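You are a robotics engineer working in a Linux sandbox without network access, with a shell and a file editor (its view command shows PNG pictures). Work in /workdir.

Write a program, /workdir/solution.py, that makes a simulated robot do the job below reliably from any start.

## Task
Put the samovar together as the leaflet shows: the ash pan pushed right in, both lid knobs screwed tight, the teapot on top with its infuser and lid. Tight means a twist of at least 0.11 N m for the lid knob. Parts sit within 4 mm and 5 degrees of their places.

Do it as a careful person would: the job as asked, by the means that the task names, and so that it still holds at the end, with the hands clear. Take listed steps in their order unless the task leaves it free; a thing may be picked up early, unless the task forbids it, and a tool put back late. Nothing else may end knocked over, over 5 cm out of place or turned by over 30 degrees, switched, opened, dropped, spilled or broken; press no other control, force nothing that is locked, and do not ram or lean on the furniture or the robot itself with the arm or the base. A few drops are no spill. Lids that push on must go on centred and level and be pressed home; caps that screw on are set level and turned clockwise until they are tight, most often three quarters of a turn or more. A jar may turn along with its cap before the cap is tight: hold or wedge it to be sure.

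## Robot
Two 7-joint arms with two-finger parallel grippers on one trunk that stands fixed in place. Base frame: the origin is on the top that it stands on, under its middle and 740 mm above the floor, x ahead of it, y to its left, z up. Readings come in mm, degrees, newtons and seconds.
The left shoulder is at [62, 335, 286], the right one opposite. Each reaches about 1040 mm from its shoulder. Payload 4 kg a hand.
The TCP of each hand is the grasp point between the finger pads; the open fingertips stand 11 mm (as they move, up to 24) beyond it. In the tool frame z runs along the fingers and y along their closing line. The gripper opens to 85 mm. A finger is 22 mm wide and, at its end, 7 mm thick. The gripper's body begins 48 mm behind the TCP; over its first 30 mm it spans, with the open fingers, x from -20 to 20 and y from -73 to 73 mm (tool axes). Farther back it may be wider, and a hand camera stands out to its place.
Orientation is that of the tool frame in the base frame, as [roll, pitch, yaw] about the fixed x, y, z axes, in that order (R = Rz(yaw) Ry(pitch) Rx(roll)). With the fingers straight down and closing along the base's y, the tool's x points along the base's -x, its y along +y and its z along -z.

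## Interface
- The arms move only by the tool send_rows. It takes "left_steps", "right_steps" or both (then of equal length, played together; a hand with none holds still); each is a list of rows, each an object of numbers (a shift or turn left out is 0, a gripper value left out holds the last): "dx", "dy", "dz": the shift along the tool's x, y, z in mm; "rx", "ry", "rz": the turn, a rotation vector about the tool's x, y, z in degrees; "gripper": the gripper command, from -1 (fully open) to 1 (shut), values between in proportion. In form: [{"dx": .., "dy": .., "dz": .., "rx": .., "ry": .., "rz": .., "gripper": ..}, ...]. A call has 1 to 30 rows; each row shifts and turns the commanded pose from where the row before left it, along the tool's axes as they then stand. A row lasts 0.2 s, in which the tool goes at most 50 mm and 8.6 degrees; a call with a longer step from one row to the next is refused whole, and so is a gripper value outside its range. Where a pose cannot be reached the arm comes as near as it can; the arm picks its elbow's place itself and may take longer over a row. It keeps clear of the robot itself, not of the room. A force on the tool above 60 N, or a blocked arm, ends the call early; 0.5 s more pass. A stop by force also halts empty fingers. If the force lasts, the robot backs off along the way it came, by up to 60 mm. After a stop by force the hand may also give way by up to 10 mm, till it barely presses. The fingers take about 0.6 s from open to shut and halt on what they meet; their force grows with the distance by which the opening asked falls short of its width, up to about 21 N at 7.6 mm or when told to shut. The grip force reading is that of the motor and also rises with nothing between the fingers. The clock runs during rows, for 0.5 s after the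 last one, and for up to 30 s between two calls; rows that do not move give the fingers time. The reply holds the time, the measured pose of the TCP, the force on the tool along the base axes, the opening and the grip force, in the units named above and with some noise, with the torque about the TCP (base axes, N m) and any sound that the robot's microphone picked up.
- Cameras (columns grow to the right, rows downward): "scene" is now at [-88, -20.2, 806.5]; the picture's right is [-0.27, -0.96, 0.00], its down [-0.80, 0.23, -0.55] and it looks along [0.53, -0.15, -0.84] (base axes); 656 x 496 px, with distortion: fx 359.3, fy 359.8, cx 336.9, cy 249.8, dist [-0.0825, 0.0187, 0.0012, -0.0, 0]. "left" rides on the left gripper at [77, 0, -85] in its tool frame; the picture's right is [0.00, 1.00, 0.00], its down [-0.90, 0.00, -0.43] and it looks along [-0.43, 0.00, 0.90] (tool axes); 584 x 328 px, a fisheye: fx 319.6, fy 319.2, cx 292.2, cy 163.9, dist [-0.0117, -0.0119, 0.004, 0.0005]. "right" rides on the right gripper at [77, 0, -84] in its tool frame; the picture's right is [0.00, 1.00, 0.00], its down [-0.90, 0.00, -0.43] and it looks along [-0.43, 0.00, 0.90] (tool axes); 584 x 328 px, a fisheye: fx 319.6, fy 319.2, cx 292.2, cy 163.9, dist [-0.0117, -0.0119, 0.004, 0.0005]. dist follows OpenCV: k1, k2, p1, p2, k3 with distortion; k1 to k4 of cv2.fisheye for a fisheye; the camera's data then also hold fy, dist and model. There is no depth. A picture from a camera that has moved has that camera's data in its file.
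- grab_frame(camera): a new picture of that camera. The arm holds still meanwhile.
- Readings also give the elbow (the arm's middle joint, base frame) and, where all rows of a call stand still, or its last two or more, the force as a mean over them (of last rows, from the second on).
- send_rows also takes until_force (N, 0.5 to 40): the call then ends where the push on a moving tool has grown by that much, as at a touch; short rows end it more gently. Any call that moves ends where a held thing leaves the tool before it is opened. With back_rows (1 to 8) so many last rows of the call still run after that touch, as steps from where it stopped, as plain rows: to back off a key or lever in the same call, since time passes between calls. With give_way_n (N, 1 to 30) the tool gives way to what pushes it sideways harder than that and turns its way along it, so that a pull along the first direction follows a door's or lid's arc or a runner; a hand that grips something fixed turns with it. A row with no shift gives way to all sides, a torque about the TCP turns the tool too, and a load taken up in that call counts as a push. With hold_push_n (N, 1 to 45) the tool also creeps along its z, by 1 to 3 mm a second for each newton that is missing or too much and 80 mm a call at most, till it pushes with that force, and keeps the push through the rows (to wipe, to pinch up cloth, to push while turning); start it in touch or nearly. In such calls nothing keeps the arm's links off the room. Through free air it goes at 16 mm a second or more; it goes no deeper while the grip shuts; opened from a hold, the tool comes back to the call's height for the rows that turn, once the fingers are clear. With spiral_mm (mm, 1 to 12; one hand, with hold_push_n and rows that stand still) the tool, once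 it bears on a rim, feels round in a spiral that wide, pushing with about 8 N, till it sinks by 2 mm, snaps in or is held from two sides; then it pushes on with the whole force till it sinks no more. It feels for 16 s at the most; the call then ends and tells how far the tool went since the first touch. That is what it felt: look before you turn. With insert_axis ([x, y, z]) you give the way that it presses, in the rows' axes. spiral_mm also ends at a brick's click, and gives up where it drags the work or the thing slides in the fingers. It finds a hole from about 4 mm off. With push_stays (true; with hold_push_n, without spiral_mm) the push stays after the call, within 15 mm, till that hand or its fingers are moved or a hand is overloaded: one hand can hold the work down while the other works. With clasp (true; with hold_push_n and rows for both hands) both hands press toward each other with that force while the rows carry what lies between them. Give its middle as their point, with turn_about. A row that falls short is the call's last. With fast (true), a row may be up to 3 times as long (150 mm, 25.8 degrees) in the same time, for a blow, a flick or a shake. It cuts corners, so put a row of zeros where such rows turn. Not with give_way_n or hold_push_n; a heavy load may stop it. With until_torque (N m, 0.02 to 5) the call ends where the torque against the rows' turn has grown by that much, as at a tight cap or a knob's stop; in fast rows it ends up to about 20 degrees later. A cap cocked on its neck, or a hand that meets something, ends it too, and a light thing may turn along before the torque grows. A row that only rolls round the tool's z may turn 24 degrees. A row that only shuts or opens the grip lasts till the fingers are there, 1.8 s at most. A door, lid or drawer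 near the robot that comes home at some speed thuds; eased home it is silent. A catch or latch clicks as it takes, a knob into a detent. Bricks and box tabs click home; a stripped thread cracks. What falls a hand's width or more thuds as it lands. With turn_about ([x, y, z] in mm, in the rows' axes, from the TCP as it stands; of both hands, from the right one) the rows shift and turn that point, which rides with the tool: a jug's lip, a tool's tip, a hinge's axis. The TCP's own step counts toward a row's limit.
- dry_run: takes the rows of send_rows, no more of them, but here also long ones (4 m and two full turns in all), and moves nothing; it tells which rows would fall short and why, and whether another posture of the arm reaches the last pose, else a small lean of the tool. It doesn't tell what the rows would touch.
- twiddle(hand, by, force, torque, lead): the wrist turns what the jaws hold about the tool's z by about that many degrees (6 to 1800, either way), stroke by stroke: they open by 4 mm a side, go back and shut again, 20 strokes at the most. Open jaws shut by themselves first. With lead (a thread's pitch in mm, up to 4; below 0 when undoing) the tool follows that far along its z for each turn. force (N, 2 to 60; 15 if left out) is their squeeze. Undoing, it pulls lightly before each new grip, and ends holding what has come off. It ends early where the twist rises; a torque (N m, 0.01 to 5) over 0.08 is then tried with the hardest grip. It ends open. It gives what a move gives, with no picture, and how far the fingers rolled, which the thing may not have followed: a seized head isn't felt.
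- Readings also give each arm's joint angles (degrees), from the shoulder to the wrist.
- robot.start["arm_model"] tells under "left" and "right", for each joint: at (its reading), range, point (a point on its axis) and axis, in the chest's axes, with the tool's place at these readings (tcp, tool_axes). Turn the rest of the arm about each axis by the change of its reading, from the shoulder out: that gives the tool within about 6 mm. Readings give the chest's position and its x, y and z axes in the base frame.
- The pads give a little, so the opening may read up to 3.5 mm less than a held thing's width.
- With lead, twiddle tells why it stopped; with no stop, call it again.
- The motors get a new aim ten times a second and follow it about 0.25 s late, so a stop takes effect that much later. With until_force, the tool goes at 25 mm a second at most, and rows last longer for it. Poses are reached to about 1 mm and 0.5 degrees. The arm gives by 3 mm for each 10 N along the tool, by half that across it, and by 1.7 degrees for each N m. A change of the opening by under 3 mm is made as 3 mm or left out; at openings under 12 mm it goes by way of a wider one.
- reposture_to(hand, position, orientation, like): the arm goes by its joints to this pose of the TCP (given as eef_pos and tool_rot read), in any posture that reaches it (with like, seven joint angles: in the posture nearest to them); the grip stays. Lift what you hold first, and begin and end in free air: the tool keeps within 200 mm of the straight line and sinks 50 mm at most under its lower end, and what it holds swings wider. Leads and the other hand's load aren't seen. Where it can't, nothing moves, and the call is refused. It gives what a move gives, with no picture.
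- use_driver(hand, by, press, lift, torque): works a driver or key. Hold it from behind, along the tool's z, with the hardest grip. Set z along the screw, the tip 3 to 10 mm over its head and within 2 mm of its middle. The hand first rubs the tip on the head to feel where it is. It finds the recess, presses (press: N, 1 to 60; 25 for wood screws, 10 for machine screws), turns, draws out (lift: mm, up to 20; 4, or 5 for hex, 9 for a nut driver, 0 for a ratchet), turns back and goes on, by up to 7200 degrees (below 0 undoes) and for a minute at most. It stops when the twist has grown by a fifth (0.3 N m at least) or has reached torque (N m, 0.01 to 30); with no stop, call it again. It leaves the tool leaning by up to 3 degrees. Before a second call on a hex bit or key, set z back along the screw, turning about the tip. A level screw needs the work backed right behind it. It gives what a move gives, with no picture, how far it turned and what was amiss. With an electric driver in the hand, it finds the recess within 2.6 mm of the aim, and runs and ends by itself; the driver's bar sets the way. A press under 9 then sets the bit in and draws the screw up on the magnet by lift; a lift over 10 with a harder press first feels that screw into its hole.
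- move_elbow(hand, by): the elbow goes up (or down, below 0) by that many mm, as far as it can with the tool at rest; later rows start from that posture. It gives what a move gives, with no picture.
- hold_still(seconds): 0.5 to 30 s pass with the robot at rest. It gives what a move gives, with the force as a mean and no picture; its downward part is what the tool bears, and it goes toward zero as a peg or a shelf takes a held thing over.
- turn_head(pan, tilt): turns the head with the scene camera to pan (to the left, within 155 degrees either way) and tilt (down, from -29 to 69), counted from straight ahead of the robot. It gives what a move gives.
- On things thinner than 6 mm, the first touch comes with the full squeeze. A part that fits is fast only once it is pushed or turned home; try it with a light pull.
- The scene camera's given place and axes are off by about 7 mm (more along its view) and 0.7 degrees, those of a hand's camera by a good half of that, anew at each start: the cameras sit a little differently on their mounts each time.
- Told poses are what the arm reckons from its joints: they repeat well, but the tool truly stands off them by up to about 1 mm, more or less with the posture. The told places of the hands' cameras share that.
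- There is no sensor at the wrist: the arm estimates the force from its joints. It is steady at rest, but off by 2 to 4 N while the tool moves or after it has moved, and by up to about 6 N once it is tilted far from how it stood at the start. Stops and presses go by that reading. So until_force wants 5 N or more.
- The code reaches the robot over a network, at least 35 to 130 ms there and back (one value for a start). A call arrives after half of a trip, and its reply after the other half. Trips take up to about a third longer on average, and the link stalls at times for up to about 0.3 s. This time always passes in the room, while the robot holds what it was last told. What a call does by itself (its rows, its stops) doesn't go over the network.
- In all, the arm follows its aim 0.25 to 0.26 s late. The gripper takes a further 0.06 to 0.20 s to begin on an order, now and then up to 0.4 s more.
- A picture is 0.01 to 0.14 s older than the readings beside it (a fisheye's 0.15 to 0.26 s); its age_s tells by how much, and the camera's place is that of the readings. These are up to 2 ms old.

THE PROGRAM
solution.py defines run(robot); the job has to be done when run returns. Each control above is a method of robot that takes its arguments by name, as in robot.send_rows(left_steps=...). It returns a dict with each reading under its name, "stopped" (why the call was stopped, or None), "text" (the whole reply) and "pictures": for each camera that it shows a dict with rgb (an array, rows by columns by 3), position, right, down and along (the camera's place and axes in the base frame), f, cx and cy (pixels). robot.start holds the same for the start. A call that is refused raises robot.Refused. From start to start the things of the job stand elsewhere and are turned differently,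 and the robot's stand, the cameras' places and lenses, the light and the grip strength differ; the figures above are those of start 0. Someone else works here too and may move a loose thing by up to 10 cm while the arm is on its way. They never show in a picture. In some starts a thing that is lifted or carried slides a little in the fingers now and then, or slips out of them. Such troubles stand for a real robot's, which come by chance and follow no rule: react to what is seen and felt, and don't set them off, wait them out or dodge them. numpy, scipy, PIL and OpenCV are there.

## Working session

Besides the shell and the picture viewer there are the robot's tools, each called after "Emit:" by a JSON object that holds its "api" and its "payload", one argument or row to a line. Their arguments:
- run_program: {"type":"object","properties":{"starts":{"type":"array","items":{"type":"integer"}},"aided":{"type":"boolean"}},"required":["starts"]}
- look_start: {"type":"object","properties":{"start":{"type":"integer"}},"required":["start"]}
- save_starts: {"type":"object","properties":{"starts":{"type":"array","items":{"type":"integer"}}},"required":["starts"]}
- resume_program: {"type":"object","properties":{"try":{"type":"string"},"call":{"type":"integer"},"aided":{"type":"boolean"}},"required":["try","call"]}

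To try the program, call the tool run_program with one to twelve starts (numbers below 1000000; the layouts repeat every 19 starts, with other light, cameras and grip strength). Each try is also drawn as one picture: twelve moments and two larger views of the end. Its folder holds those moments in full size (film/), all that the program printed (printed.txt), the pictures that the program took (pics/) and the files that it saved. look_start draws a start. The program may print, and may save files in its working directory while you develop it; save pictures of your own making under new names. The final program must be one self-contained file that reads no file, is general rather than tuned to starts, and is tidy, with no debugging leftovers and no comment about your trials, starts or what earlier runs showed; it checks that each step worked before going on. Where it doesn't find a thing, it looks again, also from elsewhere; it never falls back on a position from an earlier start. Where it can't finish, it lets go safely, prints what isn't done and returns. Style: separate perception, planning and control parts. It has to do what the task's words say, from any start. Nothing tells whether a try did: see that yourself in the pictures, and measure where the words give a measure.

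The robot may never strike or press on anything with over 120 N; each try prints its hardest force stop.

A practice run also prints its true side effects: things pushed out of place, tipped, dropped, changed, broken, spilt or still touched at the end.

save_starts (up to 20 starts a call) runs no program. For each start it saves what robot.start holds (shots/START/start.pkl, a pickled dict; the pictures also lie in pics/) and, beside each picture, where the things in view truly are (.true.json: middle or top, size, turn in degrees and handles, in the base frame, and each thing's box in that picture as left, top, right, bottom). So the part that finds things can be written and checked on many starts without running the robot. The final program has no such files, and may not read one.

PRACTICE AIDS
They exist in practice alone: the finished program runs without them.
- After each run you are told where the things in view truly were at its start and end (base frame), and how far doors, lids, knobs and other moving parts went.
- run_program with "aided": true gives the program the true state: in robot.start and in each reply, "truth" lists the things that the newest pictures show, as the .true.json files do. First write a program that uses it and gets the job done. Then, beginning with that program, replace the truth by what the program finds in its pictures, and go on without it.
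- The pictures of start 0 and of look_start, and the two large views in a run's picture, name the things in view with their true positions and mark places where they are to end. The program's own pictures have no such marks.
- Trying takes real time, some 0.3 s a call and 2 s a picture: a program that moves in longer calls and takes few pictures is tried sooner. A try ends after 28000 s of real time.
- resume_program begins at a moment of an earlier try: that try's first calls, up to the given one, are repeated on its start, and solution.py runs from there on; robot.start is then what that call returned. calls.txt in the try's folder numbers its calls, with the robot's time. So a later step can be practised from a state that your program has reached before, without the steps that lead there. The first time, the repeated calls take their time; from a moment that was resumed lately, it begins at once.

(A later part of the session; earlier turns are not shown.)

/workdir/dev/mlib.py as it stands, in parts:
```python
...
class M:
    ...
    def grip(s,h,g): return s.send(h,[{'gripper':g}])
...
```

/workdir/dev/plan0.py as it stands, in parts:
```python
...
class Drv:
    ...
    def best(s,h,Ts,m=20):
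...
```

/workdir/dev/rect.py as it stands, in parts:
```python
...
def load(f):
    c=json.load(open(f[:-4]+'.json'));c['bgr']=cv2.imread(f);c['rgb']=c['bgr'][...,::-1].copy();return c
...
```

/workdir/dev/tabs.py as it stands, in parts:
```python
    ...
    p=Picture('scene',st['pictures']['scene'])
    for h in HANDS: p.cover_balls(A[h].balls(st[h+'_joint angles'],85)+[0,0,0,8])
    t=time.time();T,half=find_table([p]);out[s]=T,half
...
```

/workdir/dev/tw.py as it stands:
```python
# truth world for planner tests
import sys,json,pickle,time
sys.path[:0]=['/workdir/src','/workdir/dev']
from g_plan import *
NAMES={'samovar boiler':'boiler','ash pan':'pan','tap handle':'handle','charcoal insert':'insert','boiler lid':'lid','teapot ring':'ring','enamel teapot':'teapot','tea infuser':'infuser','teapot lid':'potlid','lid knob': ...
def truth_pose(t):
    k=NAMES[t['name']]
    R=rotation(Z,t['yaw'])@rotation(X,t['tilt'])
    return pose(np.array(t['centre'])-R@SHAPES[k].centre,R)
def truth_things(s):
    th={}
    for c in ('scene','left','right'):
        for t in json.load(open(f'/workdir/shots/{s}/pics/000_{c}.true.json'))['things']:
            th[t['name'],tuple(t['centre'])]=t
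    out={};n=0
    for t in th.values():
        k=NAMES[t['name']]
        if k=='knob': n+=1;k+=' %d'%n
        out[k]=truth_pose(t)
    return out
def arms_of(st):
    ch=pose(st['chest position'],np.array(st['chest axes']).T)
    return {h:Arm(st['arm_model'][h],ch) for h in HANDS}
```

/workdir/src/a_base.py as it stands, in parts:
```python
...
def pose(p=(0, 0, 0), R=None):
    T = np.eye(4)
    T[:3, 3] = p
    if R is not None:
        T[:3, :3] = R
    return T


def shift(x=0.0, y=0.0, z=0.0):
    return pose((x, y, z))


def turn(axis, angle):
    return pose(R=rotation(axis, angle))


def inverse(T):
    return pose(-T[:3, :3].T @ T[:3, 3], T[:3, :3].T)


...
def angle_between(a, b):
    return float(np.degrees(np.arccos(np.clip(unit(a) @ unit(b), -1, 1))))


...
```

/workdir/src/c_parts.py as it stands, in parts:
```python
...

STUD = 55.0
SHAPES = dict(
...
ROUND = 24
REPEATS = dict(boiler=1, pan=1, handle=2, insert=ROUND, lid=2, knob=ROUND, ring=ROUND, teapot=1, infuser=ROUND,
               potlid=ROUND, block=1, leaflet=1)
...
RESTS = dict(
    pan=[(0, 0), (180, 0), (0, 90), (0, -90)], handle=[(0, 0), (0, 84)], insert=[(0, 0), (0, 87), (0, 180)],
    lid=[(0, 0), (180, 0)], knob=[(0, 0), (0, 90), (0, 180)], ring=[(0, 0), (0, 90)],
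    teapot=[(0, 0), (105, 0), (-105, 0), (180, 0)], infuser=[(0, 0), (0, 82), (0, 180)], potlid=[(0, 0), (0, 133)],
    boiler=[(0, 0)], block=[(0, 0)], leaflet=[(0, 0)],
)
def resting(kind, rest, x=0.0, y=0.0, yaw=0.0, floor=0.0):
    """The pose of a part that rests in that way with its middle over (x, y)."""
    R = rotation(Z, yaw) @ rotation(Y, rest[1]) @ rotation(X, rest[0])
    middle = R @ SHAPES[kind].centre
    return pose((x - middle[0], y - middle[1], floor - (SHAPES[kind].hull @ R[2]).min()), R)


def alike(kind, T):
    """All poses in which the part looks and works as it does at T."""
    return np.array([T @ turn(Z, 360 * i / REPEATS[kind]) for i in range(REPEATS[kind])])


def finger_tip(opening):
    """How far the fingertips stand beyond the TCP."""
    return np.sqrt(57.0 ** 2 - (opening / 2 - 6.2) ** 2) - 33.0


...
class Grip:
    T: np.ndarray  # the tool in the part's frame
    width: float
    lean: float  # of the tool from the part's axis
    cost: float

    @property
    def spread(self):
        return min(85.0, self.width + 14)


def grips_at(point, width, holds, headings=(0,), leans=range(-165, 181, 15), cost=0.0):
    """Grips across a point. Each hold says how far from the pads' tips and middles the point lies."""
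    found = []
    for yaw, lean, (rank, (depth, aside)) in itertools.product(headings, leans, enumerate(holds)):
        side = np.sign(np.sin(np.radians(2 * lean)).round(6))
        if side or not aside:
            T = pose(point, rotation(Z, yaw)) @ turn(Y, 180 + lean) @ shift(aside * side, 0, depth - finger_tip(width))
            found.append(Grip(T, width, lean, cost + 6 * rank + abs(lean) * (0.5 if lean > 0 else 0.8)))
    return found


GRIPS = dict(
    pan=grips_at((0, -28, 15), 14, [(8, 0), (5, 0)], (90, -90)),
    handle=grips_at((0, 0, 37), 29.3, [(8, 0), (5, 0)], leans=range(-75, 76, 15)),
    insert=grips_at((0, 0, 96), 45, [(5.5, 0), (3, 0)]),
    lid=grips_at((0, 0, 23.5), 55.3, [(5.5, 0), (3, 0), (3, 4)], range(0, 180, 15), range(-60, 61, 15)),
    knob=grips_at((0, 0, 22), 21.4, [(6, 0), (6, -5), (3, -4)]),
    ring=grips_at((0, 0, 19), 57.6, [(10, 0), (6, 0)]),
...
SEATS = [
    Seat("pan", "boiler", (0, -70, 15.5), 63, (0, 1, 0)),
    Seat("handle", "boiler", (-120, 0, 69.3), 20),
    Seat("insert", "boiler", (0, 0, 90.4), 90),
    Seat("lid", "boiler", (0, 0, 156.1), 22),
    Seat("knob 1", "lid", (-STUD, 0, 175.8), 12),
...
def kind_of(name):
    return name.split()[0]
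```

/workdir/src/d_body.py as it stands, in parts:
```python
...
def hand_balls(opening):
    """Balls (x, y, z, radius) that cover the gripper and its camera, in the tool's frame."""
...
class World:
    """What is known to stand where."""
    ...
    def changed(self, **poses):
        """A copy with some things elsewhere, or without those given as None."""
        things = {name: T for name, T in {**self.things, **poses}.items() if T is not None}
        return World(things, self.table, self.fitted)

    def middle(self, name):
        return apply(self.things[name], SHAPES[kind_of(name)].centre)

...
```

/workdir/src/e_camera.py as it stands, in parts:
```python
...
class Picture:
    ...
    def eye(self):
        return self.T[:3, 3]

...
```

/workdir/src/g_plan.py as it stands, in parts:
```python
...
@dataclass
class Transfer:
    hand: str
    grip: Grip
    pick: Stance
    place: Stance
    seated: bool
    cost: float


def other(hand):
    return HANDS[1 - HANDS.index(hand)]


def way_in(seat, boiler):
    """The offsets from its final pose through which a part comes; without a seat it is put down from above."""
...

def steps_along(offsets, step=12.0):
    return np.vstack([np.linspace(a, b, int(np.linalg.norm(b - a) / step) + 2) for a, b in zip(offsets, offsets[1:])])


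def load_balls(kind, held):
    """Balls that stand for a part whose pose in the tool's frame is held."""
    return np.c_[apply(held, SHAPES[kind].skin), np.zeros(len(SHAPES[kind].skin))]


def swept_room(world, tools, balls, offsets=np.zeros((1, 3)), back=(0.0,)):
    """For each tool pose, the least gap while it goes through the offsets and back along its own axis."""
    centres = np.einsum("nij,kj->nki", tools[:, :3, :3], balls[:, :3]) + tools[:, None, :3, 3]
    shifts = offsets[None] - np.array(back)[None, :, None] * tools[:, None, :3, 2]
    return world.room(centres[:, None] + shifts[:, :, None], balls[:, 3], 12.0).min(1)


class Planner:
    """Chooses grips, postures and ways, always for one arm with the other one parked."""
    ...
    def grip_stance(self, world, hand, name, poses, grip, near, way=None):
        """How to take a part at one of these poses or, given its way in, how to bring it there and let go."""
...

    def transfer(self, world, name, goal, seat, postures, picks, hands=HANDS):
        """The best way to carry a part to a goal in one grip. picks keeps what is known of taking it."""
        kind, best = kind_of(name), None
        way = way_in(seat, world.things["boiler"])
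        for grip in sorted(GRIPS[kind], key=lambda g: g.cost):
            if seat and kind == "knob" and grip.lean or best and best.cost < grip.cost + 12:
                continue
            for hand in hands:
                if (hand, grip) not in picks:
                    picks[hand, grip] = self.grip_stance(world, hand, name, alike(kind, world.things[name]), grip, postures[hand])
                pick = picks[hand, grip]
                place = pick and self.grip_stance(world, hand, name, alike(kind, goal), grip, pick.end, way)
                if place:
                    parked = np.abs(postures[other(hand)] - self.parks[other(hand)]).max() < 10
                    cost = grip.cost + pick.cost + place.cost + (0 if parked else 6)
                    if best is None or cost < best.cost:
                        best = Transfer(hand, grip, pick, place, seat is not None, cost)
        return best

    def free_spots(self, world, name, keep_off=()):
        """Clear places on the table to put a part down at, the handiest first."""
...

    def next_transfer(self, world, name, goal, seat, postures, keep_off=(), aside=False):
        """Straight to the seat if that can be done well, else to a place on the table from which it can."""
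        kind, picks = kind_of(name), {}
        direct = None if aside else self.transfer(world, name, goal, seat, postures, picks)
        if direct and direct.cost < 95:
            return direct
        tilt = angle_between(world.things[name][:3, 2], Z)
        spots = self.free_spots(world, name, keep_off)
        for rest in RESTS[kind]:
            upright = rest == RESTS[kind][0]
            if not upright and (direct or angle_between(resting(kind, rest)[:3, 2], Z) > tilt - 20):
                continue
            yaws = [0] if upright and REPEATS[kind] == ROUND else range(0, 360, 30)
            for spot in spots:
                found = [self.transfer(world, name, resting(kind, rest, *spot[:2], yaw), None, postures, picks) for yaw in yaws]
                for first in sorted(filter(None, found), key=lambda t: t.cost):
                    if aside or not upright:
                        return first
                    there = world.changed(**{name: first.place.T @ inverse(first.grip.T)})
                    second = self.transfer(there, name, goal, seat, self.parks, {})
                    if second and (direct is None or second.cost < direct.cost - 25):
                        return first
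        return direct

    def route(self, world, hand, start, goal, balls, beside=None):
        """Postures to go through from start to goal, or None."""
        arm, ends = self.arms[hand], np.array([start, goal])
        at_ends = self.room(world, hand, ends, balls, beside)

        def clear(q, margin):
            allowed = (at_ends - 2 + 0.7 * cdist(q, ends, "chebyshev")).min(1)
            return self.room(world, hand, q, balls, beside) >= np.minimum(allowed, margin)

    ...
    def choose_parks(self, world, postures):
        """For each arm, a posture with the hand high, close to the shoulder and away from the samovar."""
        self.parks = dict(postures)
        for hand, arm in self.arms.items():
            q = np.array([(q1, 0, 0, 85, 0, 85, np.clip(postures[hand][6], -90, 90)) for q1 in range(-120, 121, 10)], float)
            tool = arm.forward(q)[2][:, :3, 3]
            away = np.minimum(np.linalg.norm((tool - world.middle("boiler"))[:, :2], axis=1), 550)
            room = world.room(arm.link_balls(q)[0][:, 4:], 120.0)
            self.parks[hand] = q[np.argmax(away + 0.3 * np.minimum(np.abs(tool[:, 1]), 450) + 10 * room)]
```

View /workdir/pics/a.png

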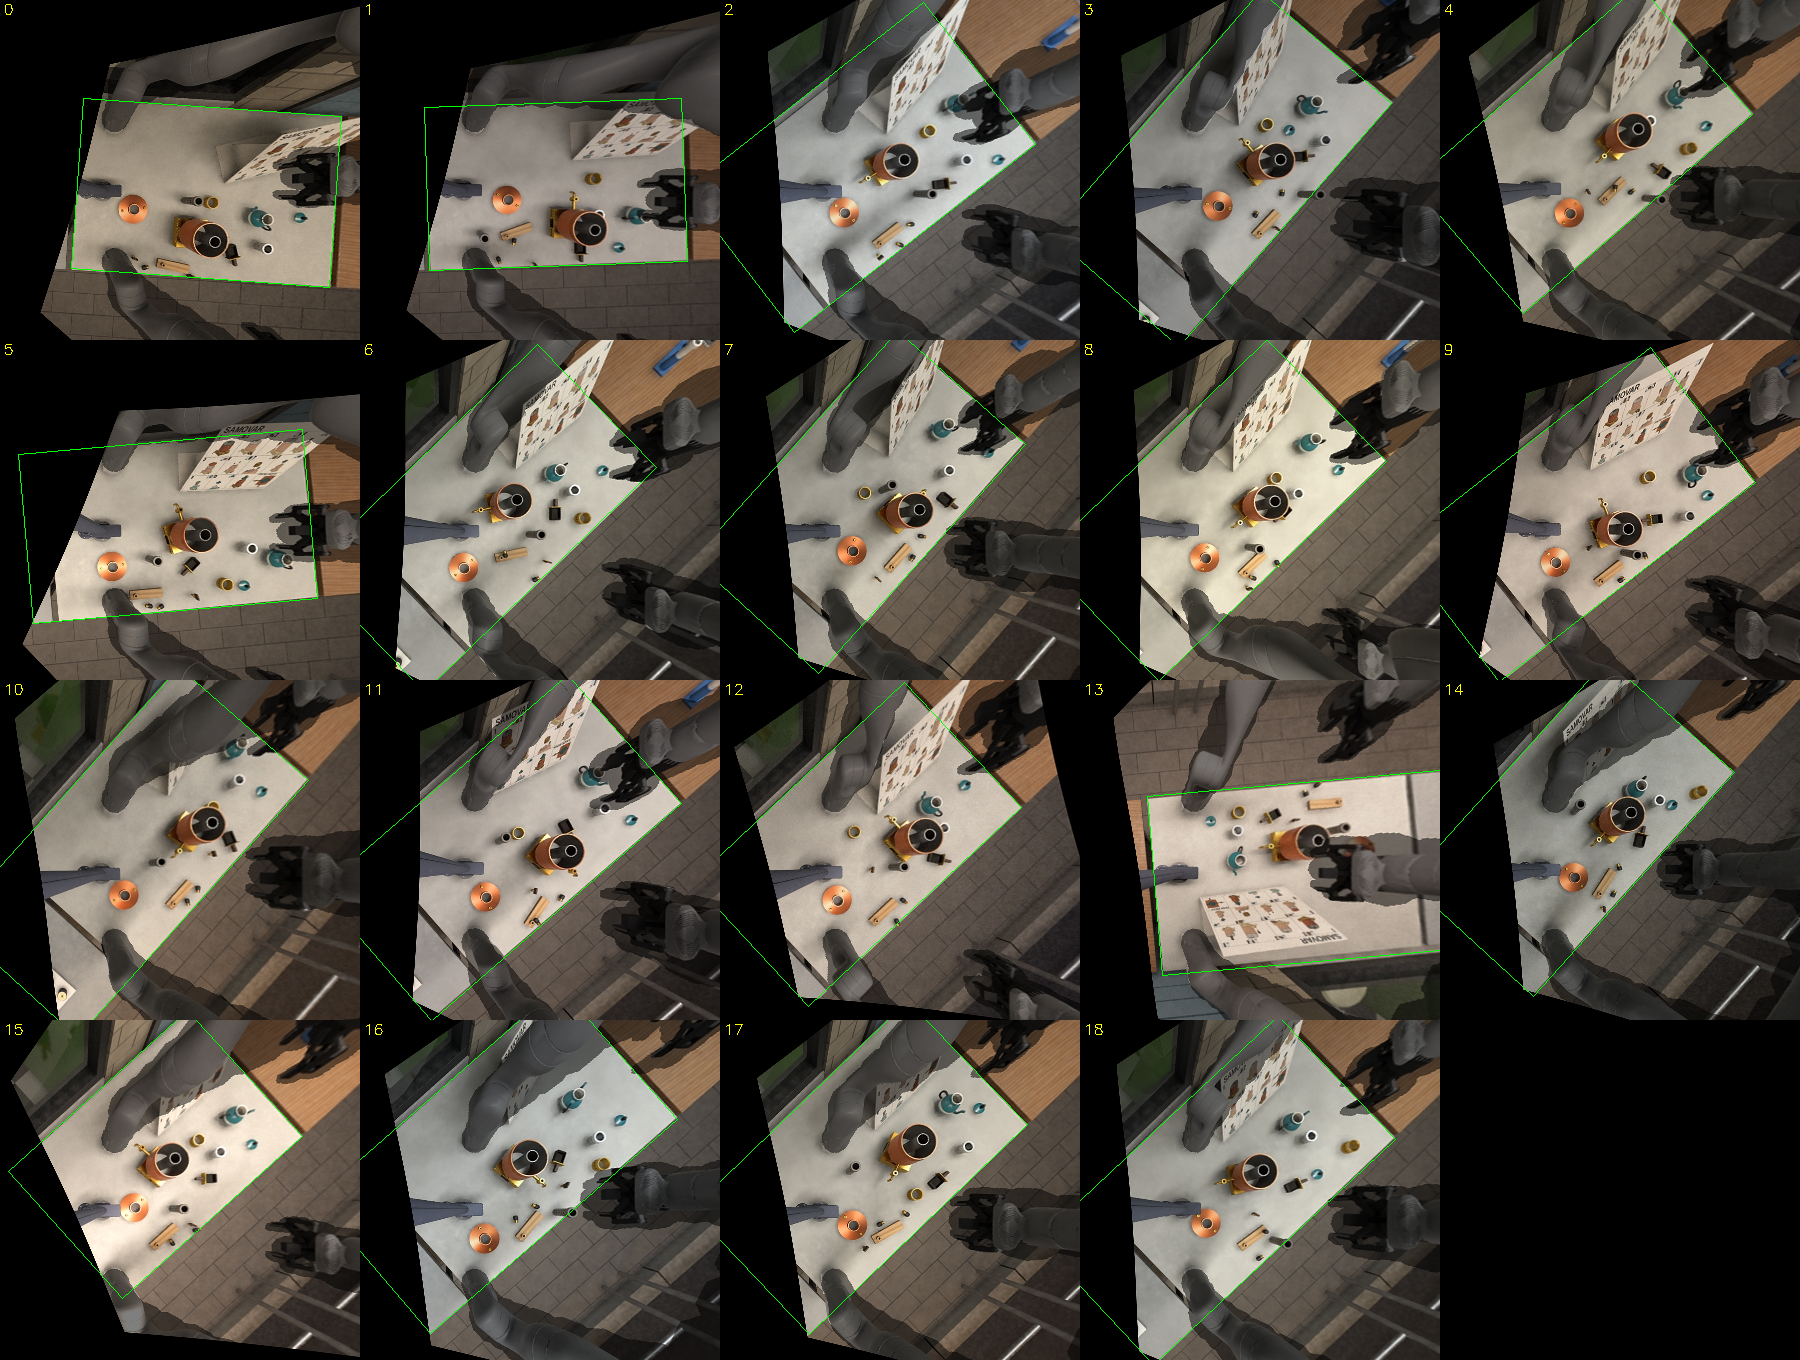

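```bash
cd /workdir; cat >> src/e_camera.py <<'E'


def wall_behind(table, leaflet):
    """The wall runs along the table's long edge at the leaflet's back."""
    T, half = table
    if half[0] < half[1]:
        T, half = T @ turn(Z, 90), half[::-1]
    if T[:3, 1] @ leaflet[:3, 1] < 0:
        T = T @ turn(Z, 180)
    return T @ shift(y=min(half[1], TABLE_DEPTH - half[1]) + 10)
E
sed -i 's/^STUD = 55.0$/STUD = 55.0\nTABLE_DEPTH = 860.0/' src/c_parts.py
python - <<'E'
s=open('/workdir/src/g_plan.py').read()
s=s.replace('''        way = way_in(seat, world.things["boiler"])
        for grip''','''        way = way_in(seat, world.things["boiler"])
        if seat:
            loose = world.changed(**dict.fromkeys([name, "boiler", *world.fitted]))
            if swept_room(loose, goal[None], load_balls(kind, np.eye(4)), steps_along(way))[0] < 5:
                return None
        for grip''')
s=s.replace('''    def route(self''','''    def make_way(self, world, name, goal, seat, postures):
        """A loose part that hinders this one, and how to put it aside; None if there is no such part."""
        track = np.vstack([goal[:3, 3] + steps_along(way_in(seat, world.things["boiler"]) * 2), world.middle(name)])
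        apart = {each: cdist([world.middle(each)], track).min() for each in world.things
                 if kind_of(each) in GRIPS and each not in (name, *world.fitted)}
        near = sorted((each for each in apart if apart[each] < 170), key=apart.get)
        for group in [[each] for each in near] + [near] * (len(near) > 1):
            if self.next_transfer(world.changed(**dict.fromkeys(group)), name, goal, seat, postures):
                for each in group:
                    if plan := self.next_transfer(world, each, None, None, postures, track, aside=True):
                        return each, plan
        return None

    def route(self''')
open('/workdir/src/g_plan.py','w').write(s)
E
cat > dev/simplan.py <<'E'
from tw import *
from e_camera import *
np.set_printoptions(suppress=True,linewidth=200)
tabs=pickle.load(open('/workdir/dev/tables.pkl','rb'))
def world_of(s):
    th=truth_things(s)
    w=World();w.things.update(th);w.table=tabs[s];w.things['wall']=wall_behind(w.table,th['leaflet']);return w
def sim(s,w=None,verbose=True):
    st=pickle.load(open(f'/workdir/shots/{s}/start.pkl','rb'));A=arms_of(st)
    w=w or world_of(s);P=Planner(A);q={h:np.array(st[h+'_joint angles']) for h in HANDS}
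    P.choose_parks(w,q);print('==',s,'parks',P.parks['left'][0],P.parks['right'][0]);q=dict(P.parks);tot=0;bad=0
    for seat in SEATS:
        if seat.name not in w.things: continue
        goal=w.things['boiler']@pose(seat.place)
        for k in range(5):
            t0=time.time();name=seat.name
            t=P.next_transfer(w,name,goal,seat,q)
            if t is None:
                r=P.make_way(w,name,goal,seat,q)
                if r is None: print('  NO PLAN',name,round(time.time()-t0,1));bad+=1;break
                name,t=r
            t1=time.time();h=t.hand;o=other(h)
            r0=P.route(w,o,q[o],P.parks[o],hand_balls(85),q[h]) if np.abs(q[o]-P.parks[o]).max()>1 else [q[o]]
            tt=0 if r0 is None else np.abs(np.diff([q[o],*r0],axis=0)).max(1).sum()
            q[o]=P.parks[o]
            r1=P.route(w,h,q[h],t.pick.q,hand_balls(t.grip.spread))
            w2=w.changed(**{name:None})
            r2=P.route(w2,h,t.pick.end,t.place.q,np.vstack([hand_balls(t.grip.width),load_balls(kind_of(name),inverse(t.grip.T))]))
            L=[None if r is None else (len(r),int(np.abs(np.diff([a,*r],axis=0)).max(1).sum())) for a,r in ((q[h],r1),(t.pick.end,r2))]
            tot+=tt+sum(l[1] for l in L if l);fail=r0 is None or None in L
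            w.things[name]=t.place.T@inverse(t.grip.T);q[h]=t.place.end;bad+=fail
            if verbose or fail or t.cost>80 or t1-t0>6 or (not t.seated and 'knob' not in name): print('  %-8s %-5s %s lean %4d cost %3d (%2d %2d) %s  plan %.1f route %.1f'%(name,h,'seat' if t.seated else str(w.middle(name).round()),t.grip.lean,t.cost,t.pick.cost,t.place.cost,L,t1-t0,time.time()-t1),t.pick.q.round(),t.place.q.round(),'ROUTEFAIL' if fail else '')
            if t.seated: break
        w.fitted.append(seat.name)
    print('  joint travel time',round(tot/15),'bad',bad)
if __name__=='__main__':
    for s in map(int,sys.argv[2:]): sim(s,verbose=sys.argv[1]=='v')
E
timeout 550 python dev/simplan.py v 17 0
```

```text
== 17 parks -60.0 -120.0
  pan      left  seat lean  -15 cost  38 ( 8 18) [(1, 61), (1, 60)]  plan 0.3 route 0.1 [  1.  55. -12.  59.  -2.  76. -51.] [15. 47.  0. 76.  2. 72.  8.] 
  handle   left  seat lean    0 cost  17 ( 4 12) [(1, 57), (2, 68)]  plan 0.1 route 0.1 [ 72.  39.  -0.  84.   0.  57. -31.] [ 31.  12.   0. 123.  -0.  44. -96.] 
  insert   left  seat lean  -15 cost  40 (15 13) [(1, 92), (2, 69)]  plan 1.3 route 0.1 [ 54.   5.   0. 129.  -2.  60.  -4.] [ 9. 14.  0. 91.  0. 90.  0.] 
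  lid      left  seat lean    0 cost  12 ( 6  6) [(1, 66), (2, 77)]  plan 0.5 route 0.1 [ 75.  28.  -0. 109.   0.  42.   3.] [  9.   7.   0. 114.  -0.  60. -44.] 
  NO PLAN knob 1 1.3
  knob 2   left  [350.  50.  16.] lean   60 cost  78 (12 30) [(2, 41), (2, 103)]  plan 1.4 route 0.1 [ 20.  45.   0.  90. -33.  60. -51.] [  95.   57.   24.   98.   32.   67. -143.] 
  knob 2   left  seat lean    0 cost  10 ( 6  4) [(2, 53), (2, 43)]  plan 0.1 route 0.1 [  44.   27.    0.  111.    0.   42. -149.] [  -0.    8.    0.  109.   -0.   63. -140.] 
  ring     left  seat lean    0 cost   7 ( 4  3) [(2, 40), (2, 45)]  plan 0.1 route 0.1 [  31.   35.   -0.   98.    0.   47. -119.] [   9.    6.    0.  113.   -0.   61. -119.] 
  teapot   left  seat lean    0 cost  11 ( 6  5) [(1, 114), (2, 53)]  plan 0.1 route 0.1 [-19.  43.   0.  70.  -0.  67.  -5.] [  9.   2.   1. 102.  -0.  76.  31.] 
  infuser  left  seat lean    0 cost  18 ( 5 13) [(1, 50), (2, 61)]  plan 0.1 route 0.1 [ 2. 51. -0. 58.  0. 71. 61.] [ 9.  1.  1. 95. -0. 84. 61.] 
  potlid   left  seat lean   15 cost  27 ( 6  7) [(1, 54), (2, 82)]  plan 0.2 route 0.1 [-16.  55.  -0.  56.  -3.  54.  12.] [ 10. -11.   1. 108.   0.  67.   0.] 
  joint travel time 86 bad 1
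== 0 parks 10.0 -120.0
  insert   left  [275. 125.  51.] lean    0 cost  10 ( 4  6) [(1, 36), (1, 40)]  plan 13.2 route 0.0 [47. 34.  0. 83. -0. 64. 83.] [ 44.   9.   0. 123.  -0.  48.  92.] 
  pan      right seat lean  -15 cost  51 (10 22) [(1, 103), (2, 103)]  plan 0.3 route 0.1 [-17.  55. -12.  60.  -4.  71. -66.] [45. 43.  0. 84. 11. 64. 36.] 
  handle   left  [450. 100.  23.] lean   30 cost  51 (20  9) [(1, 60), (2, 79)]  plan 2.2 route 0.3 [ 70.  40.  -1.  95. -43.  27.  75.] [ 10.  31.   0. 114. -49.  41. 120.] 
  handle   right seat lean    0 cost  31 (14 11) [(1, 167), (2, 120)]  plan 0.3 route 0.1 [  48.   46.   -0.   71.    0.   63. -138.] [ 14.  33.   0.  89.  -0.  58. -17.] 
  insert   right seat lean    0 cost  15 ( 4  5) [(2, 58), (2, 46)]  plan 0.2 route 0.1 [ 65.  32.  -0.  85.   0.  63. -20.] [ 20.  11.   0.  93.  -0.  76. -22.] 
  lid      left  seat lean    0 cost  19 ( 6  6) [(1, 67), (2, 81)]  plan 1.5 route 0.2 [ 77.  30.  -0. 106.   0.  44.  95.] [ 56.  51.  -0.  39.   0.  90. 127.] 
  knob 1   right [350.  50.  16.] lean   45 cost  60 (14 12) [(1, 61), (2, 143)]  plan 0.9 route 0.2 [-75.  47. -28. 116.   0.  62. -29.] [  5.  63. -46.  81.  -1.  67. 113.] 
  knob 1   right seat lean    0 cost   9 ( 5  3) [(2, 49), (2, 46)]  plan 0.2 route 0.1 [ 52.  35.  -0.  96.   0.  49. 113.] [ 17.  20.   0.  92.  -0.  67. 100.] 
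  knob 2   right [ 200. -125.   16.] lean   45 cost  57 (15 12) [(1, 128), (2, 178)]  plan 0.6 route 0.3 [-49.  49.   0.  97. -36.  70. -28.] [ 19.  53. -39. 101.  11.  78. 146.] 
  knob 2   left  seat lean    0 cost  16 ( 6  4) [(1, 62), (2, 56)]  plan 0.2 route 0.5 [73. 35. -0. 97.  0. 49. 92.] [60. 45. -0. 50.  0. 85. 93.] /workdir/src/g_plan.py:131: RuntimeWarning: invalid value encountered in arccos
  costs = 3 * np.maximum(0, 4 - room[keep]) + 0.6 * np.maximum(0, np.degrees(np.arccos(-tools[:, 2, 2])) - 45)
/workdir/src/d_body.py:111: RuntimeWarning: invalid value encountered in arccos
  q2 = side * np.degrees(np.arccos(elbow[:, 2] / self.upper))
Traceback (most recent call last):
  File "/workdir/dev/simplan.py", line 37, in <module>
    for s in map(int,sys.argv[2:]): sim(s,verbose=sys.argv[1]=='v')
                                    ~~~^^^^^^^^^^^^^^^^^^^^^^^^^^^^
  File "/workdir/dev/simplan.py", line 32, in sim
    if verbose or fail or t.cost>80 or t1-t0>6 or (not t.seated and 'knob' not in name): print('  %-8s %-5s %s lean %4d cost %3d (%2d %2d) %s  plan %.1f route %.1f'%(name,h,'seat' if t.seated else str(w.middle(name).round()),t.grip.lean,t.cost,t.pick.cost,t.place.cost,L,t1-t0,time.time()-t1),t.pick.q.round(),t.place.q.round(),'ROUTEFAIL' if fail else '')
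                                                                                               ~~~~~~~~~~~~~~~~~~~~~~~~~~~~~~~~~~~~~~~~~~~~~~~~~~~~~~~~~~~~~~~~~~~~~^~~~~~~~~~~~~~~~~~~~~~~~~~~~~~~~~~~~~~~~~~~~~~~~~~~~~~~~~~~~~~~~~~~~~~~~~~~~~~~~~~~~~~~~~~~~~~~~~~~~~~~~~~~~~~~~~~~~~~~~~~~~~~~~
ValueError: cannot convert float NaN to integer
```

```bash
cd /workdir; python - <<'E'
s=open('/workdir/src/g_plan.py').read()
s=s.replace("np.degrees(np.arccos(-tools[:, 2, 2])) - 45)","np.degrees(np.arccos(-0.999 * tools[:, 2, 2])) - 45)")
s=s.replace('''        if seat:
            loose = world.changed(**dict.fromkeys([name, "boiler", *world.fitted]))
            if swept_room(loose, goal[None], load_balls(kind, np.eye(4)), steps_along(way))[0] < 5:
                return None
        for grip in sorted(GRIPS[kind], key=lambda g: g.cost):
            if seat and kind == "knob" and grip.lean or best and best.cost < grip.cost + 12:
                continue
            for hand in hands:
''','''        for grip in grips_for(kind, seat):
            if best and best.cost < grip.cost + 12:
                break
            for hand in HANDS:
''')
s=s.replace("seat, postures, picks, hands=HANDS):","seat, postures, picks):")
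s=s.replace('''def steps_along(''','''def grips_for(kind, seat):
    """The grips that may serve, the best first. A knob is screwed on from straight above."""
    return sorted((grip for grip in GRIPS[kind] if not (seat and kind == "knob" and grip.lean)), key=lambda g: g.cost)


def steps_along(''')
a=s.index("    def next_transfer(");b=s.index("    def make_way(")
s=s[:a]+'''    def seat_is_free(self, world, name, goal, seat):
        """Whether the part can come to its seat at all, in whatever grip."""
        kind, way = kind_of(name), way_in(seat, world.things["boiler"])
        loose = world.changed(**dict.fromkeys([name, "boiler", *world.fitted]))
        return swept_room(loose, goal[None], load_balls(kind, np.eye(4)), steps_along(way))[0] > 5 and any(
            self.grip_stance(world, hand, name, alike(kind, goal), grip, self.parks[hand], way)
            for grip in grips_for(kind, seat) for hand in HANDS)

    def put_downs(self, world, name, rest, postures, picks, keep_off=()):
        """Yields ways to put a part down on a free place so that it rests as asked."""
        kind = kind_of(name)
        yaws = [0] if REPEATS[kind] == ROUND and rest[1] % 180 == 0 else range(0, 360, 30)
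        for spot in self.free_spots(world, name, keep_off):
            goals = [resting(kind, rest, *spot[:2], yaw) for yaw in yaws]
            found = [self.transfer(world, name, goal, None, postures, picks) for goal in goals]
            yield from sorted(filter(None, found), key=lambda t: t.cost)

    def next_transfer(self, world, name, goal, seat, postures):
        """Straight to the seat if that can be done well, else to a place on the table that brings it closer."""
        if not self.seat_is_free(world, name, goal, seat):
            return None
        kind, picks = kind_of(name), {}
        direct = self.transfer(world, name, goal, seat, postures, picks)
        if direct and direct.cost < 95:
            return direct
        for first in itertools.islice(self.put_downs(world, name, RESTS[kind][0], postures, picks), 30):
            there = world.changed(**{name: first.place.T @ inverse(first.grip.T)})
            second = self.transfer(there, name, goal, seat, self.parks, {})
            if second and (direct is None or second.cost < direct.cost - 25):
                return first
        tilt = angle_between(world.things[name][:3, 2], Z)
        rests = [rest for rest in RESTS[kind][1:] if angle_between(resting(kind, rest)[:3, 2], Z) < tilt + 20]
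        return direct or next((t for rest in rests for t in self.put_downs(world, name, rest, postures, picks)), None)

'''+s[b:]
s=s.replace('''                for each in group:
                    if plan := self.next_transfer(world, each, None, None, postures, track, aside=True):
                        return each, plan
''','''                for each, rest in ((each, rest) for each in group for rest in RESTS[kind_of(each)]):
                    for plan in self.put_downs(world, each, rest, postures, {}, track):
                        return plan
''')
s=s.replace('"""A loose part that hinders this one, and how to put it aside; None if there is no such part."""','"""How to put a loose part aside that hinders this one; None if there is no such part."""')
s=s.replace("class Transfer:\n    hand: str","class Transfer:\n    name: str\n    hand: str").replace("best = Transfer(hand,","best = Transfer(name, hand,")
s=s.replace("""away = np.minimum(np.linalg.norm((tool - world.middle("boiler"))[:, :2], axis=1), 550)""","""away = np.minimum(np.linalg.norm((tool - world.middle("boiler"))[:, :2], axis=1), 480)""")
s=s.replace("np.argmax(away + 0.3 * np.minimum(np.abs(tool[:, 1]), 450) + 10 * room)","np.argmax(away + np.minimum(np.abs(tool[:, 1]), 450) + 0.2 * tool[:, 0] + 10 * room)")
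open('/workdir/src/g_plan.py','w').write(s)
s=open('/workdir/src/d_body.py').read()
s=s.replace("np.arccos(elbow[:, 2] / self.upper)","np.arccos(np.clip(elbow[:, 2] / self.upper, -1, 1))")
open('/workdir/src/d_body.py','w').write(s)
s=open('/workdir/src/c_parts.py').read()
s=s.replace('''    cost: float

    @property
    def spread(self):
        return min(85.0, self.width + 14)
''','''    spread: float  # the opening with which the hand comes and goes
    cost: float
''')
s=s.replace('''    for yaw, lean, (rank, (depth, aside)) in itertools.product(headings, leans, enumerate(holds)):
''','''    for yaw, lean, (rank, (depth, aside)) in itertools.product(headings, leans, enumerate(holds)):
''').replace('''            found.append(Grip(T, width, lean, cost + 6 * rank + abs(lean) * (0.5 if lean > 0 else 0.8)))
''','''            cost = 6 * rank + abs(lean) * (0.5 if lean > 0 else 0.8)
            found += [Grip(T, width, lean, width + 14, cost), Grip(T, width, lean, width + 7, cost + 20)]
''').replace("leans=range(-165, 181, 15), cost=0.0):","leans=range(-165, 181, 15)):")
s=s.replace('''GRIPS = dict(''','''def grips_by_the_ends(length):
    """Grips for a short round part that lies too close to something to be taken by its sides."""
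    T = shift(z=length / 2) @ turn(X, 90) @ turn(Y, 90)
    return [Grip(T @ shift(z=depth - finger_tip(length)), length, 90, length + 10, 110) for depth in (6, 3)]


GRIPS = dict(''')
s=s.replace("[(6, 0), (6, -5), (3, -4)]),","[(6, 0), (6, -5), (3, -4)]) + grips_by_the_ends(32.8),")
open('/workdir/src/c_parts.py','w').write(s)
s=open('/workdir/dev/simplan.py').read()
s=s.replace("name,t=r\n","t=r;name=t.name\n")
open('/workdir/dev/simplan.py','w').write(s)
E
(timeout 550 python dev/simplan.py q 0 1 2 3 4 5 6 7 8 > /tmp/a.txt 2>&1 &  timeout 550 python dev/simplan.py q 9 10 11 12 13 14 15 16 17 18 >/tmp/b.txt 2>&1; wait); cat /tmp/a.txt /tmp/b.txt
```

```text
== 0 parks 10.0 -60.0
  insert   left  [275. 125.  51.] lean    0 cost  10 ( 4  6) [(1, 36), (1, 40)]  plan 0.7 route 0.1 [47. 34.  0. 83. -0. 64. 83.] [ 44.   9.   0. 123.  -0.  48.  92.] 
  handle   left  [450. 100.  23.] lean   30 cost  51 (20  9) [(1, 60), (2, 79)]  plan 3.8 route 0.3 [ 70.  40.  -1.  95. -43.  27.  75.] [ 10.  31.   0. 114. -49.  41. 120.] 
  joint travel time 198 bad 0
== 1 parks 0.0 -40.0
  NO PLAN pan 0.0
  NO PLAN knob 2 0.6
  joint travel time 103 bad 2
== 2 parks -30.0 -20.0
  insert   left  [300. -75.  51.] lean    0 cost   8 ( 6  2) [(1, 69), (1, 19)]  plan 1.6 route 0.0 [40. 35. -0. 80.  0. 65. 88.] [59. 29.  0. 93.  0. 59. 91.] 
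  pan      left  [525.   0.  14.] lean    0 cost   7 ( 6  1) [(1, 123), (1, 10)]  plan 1.2 route 0.0 [ 26.  55.  -0.  56.   0.  69. -33.] [ 33.  50.  -0.  67.   0.  62. -33.] 
  joint travel time 139 bad 0
== 3 parks -50.0 -20.0
  knob 2   right [ 250. -100.   16.] lean   60 cost  80 (13 24) [(1, 130), (1, 192)]  plan 1.5 route 0.1 [ 22.  67. -11.  40.  -9.  96. -40.] [ 12.  60. -23.  88.  -9.  87. 151.] 
  joint travel time 160 bad 0
== 4 parks -50.0 -20.0
  joint travel time 164 bad 0
== 5 parks 0.0 -30.0
  insert   right [200. 125.  51.] lean    0 cost  20 (15  4) [(1, 78), (1, 37)]  plan 1.6 route 0.1 [ 48.   3.   0. 128.  -0.  48. -82.] [ 73.  29.   0.  92.   0.  59. -88.] 
  joint travel time 147 bad 0
== 6 parks -40.0 -20.0
  joint travel time 157 bad 0
== 7 parks -50.0 -20.0
  ring     right [150. 125.  16.] lean    0 cost  14 (12  1) [(2, 112), (1, 15)]  plan 2.9 route 0.1 [73. 42. -0. 84.  0. 54. 91.] [ 79.  35.  -0. 100.   0.  45.  86.] 
  insert   right [450. 300.  51.] lean   15 cost  19 ( 7  4) [(1, 146), (1, 42)]  plan 2.8 route 0.1 [ 83.  36.  16.  81.   4.  55. -60.] [ 60.  56.  -0.  42.   4.  68. -16.] 
  pan      left  [575. 100.  14.] lean    0 cost  15 ( 8  1) [(1, 69), (1, 12)]  plan 2.7 route 0.1 [20. 54. -0. 57.  0. 68. 21.] [26. 49. -0. 69.  0. 62. 34.] 
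  joint travel time 216 bad 0
== 8 parks -40.0 -20.0
  pan      left  [475. -25.  14.] lean   15 cost  22 (11  2) [(1, 54), (1, 24)]  plan 3.4 route 0.1 [ 14.  44. -14.  85.  -5.  57. 113.] [ 28.  45. -14.  84.  -7.  51.  87.] 
  knob 1   left  [ 175. -125.   10.] lean   90 cost 124 (11  3) [(1, 47), (1, 30)]  plan 1.7 route 0.1 [ 62.  55.  -0.  55.   0.  70. 139.] [ 69.  43.  -0.  86. -10.  64. 147.] 
  knob 1   left  [ 175. -125.   16.] lean   75 cost 104 (20 46) [(1, 237), None]  plan 2.2 route 4.7 [ 78.  30.  19. 114. -40.  35. -90.] [ 130.   75.   41.   78.   23.   78. -130.] ROUTEFAIL
  knob 1   left  seat lean    0 cost  10 ( 7  3) [None, (2, 49)]  plan 0.2 route 4.9 [  76.   34.   -0.   98.    0.   48. -136.] [  45.   11.    0.  106.   -0.   63. -131.] ROUTEFAIL
  joint travel time 101 bad 2
== 9 parks -30.0 -20.0
  pan      right [525.  75.  14.] lean    0 cost   8 ( 6  1) [(1, 60), (1, 41)]  plan 3.7 route 0.1 [ 40.  47.  -0.  72.   0.  60. 148.] [ 44.  51.  -0.  66.   0.  63. 106.] 
  joint travel time 183 bad 0
== 10 parks -50.0 -20.0
  handle   right [150. 125.  23.] lean    0 cost  13 ( 8  5) [(1, 112), (2, 69)]  plan 0.4 route 0.1 [ 42.  54.  -0.  54.   0.  72. -23.] [ 79.  33.  -0.  99.   0.  49. -19.] 
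  knob 1   left  [ 175. -125.   16.] lean   60 cost 102 (20 25) [(2, 140), (2, 67)]  plan 1.0 route 0.1 [72. 47.  0. 84. 39. 53. 69.] [ 34.  69. -32.  69. -17.  85. 130.] 
  joint travel time 144 bad 0
== 11 parks -30.0 -20.0
  joint travel time 135 bad 0
== 12 parks -50.0 -20.0
  handle   left  [ 225. -100.   23.] lean    0 cost  11 (10  1) [(2, 122), (1, 17)]  plan 8.7 route 0.1 [ 61.  22.   0. 117.  -0.  41. 126.] [ 69.  32.  -0.  99.   0.  48. 111.] 
  pan      left  [475. -25.  14.] lean    0 cost  10 ( 6  3) [(1, 124), (1, 83)]  plan 9.9 route 0.1 [ 27.  52.  -0.  63.   0.  65. -13.] [ 36.  43.  -0.  83.   0.  54. -96.] 
  pan      left  seat lean   60 cost 136 (35 45) [(2, 234), (3, 294)]  plan 31.7 route 1.1 [ -3.  69. -10.  68. -42.  81. 138.] [  98.   55.   12.   97.   33.   76. -152.] 
  knob 1   left  [ 175. -125.   16.] lean   75 cost  98 (16 43) [(1, 239), (2, 78)]  plan 1.4 route 0.1 [72. 56.  0. 56. 16. 68. 86.] [ 30.  71. -21.  78. -40.  84. 143.] 
  joint travel time 171 bad 0
== 13 parks -50.0 0.0
  NO PLAN pan 0.9
  knob 1   left  [125. 125.  10.] lean   75 cost  86 (18 18) [(1, 84), (2, 115)]  plan 3.0 route 0.2 [-21.  68.   0.  33. -18.  92. -10.] [ 69.  21.   0. 131.  -3.  43.  -6.] 
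  knob 2   left  [600. 325.  16.] lean   75 cost 101 (12 45) [(1, 100), (2, 138)]  plan 2.2 route 0.1 [ -9.  61.   0.  45.  -3.  88. -11.] [-46.  81. -40.  61. -25.  83. 125.] 
  joint travel time 149 bad 1
== 14 parks -70.0 -20.0
  joint travel time 165 bad 0
== 15 parks -50.0 -20.0
  NO PLAN pan 0.7
  joint travel time 132 bad 1
== 16 parks -60.0 -20.0
  knob 2   left  [500. 125.  16.] lean   75 cost 101 (18 46) [(1, 54), (2, 85)]  plan 2.4 route 0.1 [ 33.  29.  -0. 114. -25.  37. -79.] [  65.   68.   11.   81.   50.   86. -148.] 
  joint travel time 124 bad 0
== 17 parks -60.0 -20.0
  knob 1   left  [175. 125.  16.] lean  -45 cost  89 (18  9) [(2, 248), (2, 113)]  plan 2.1 route 0.2 [  2.  64. -46.  85.  -0.  63. 114.] [ 60.  45.   0. 102.  -0.  78.  -0.] 
  joint travel time 161 bad 0
== 18 parks -50.0 -20.0
  handle   right [450.  -0.  23.] lean    0 cost   9 ( 7  1) [(1, 75), (1, 18)]  plan 1.1 route 0.1 [ 46.  28.   0. 107.  -0.  45.  14.] [40. 38. -0. 89.  0. 54. 20.] 
  joint travel time 161 bad 0
```

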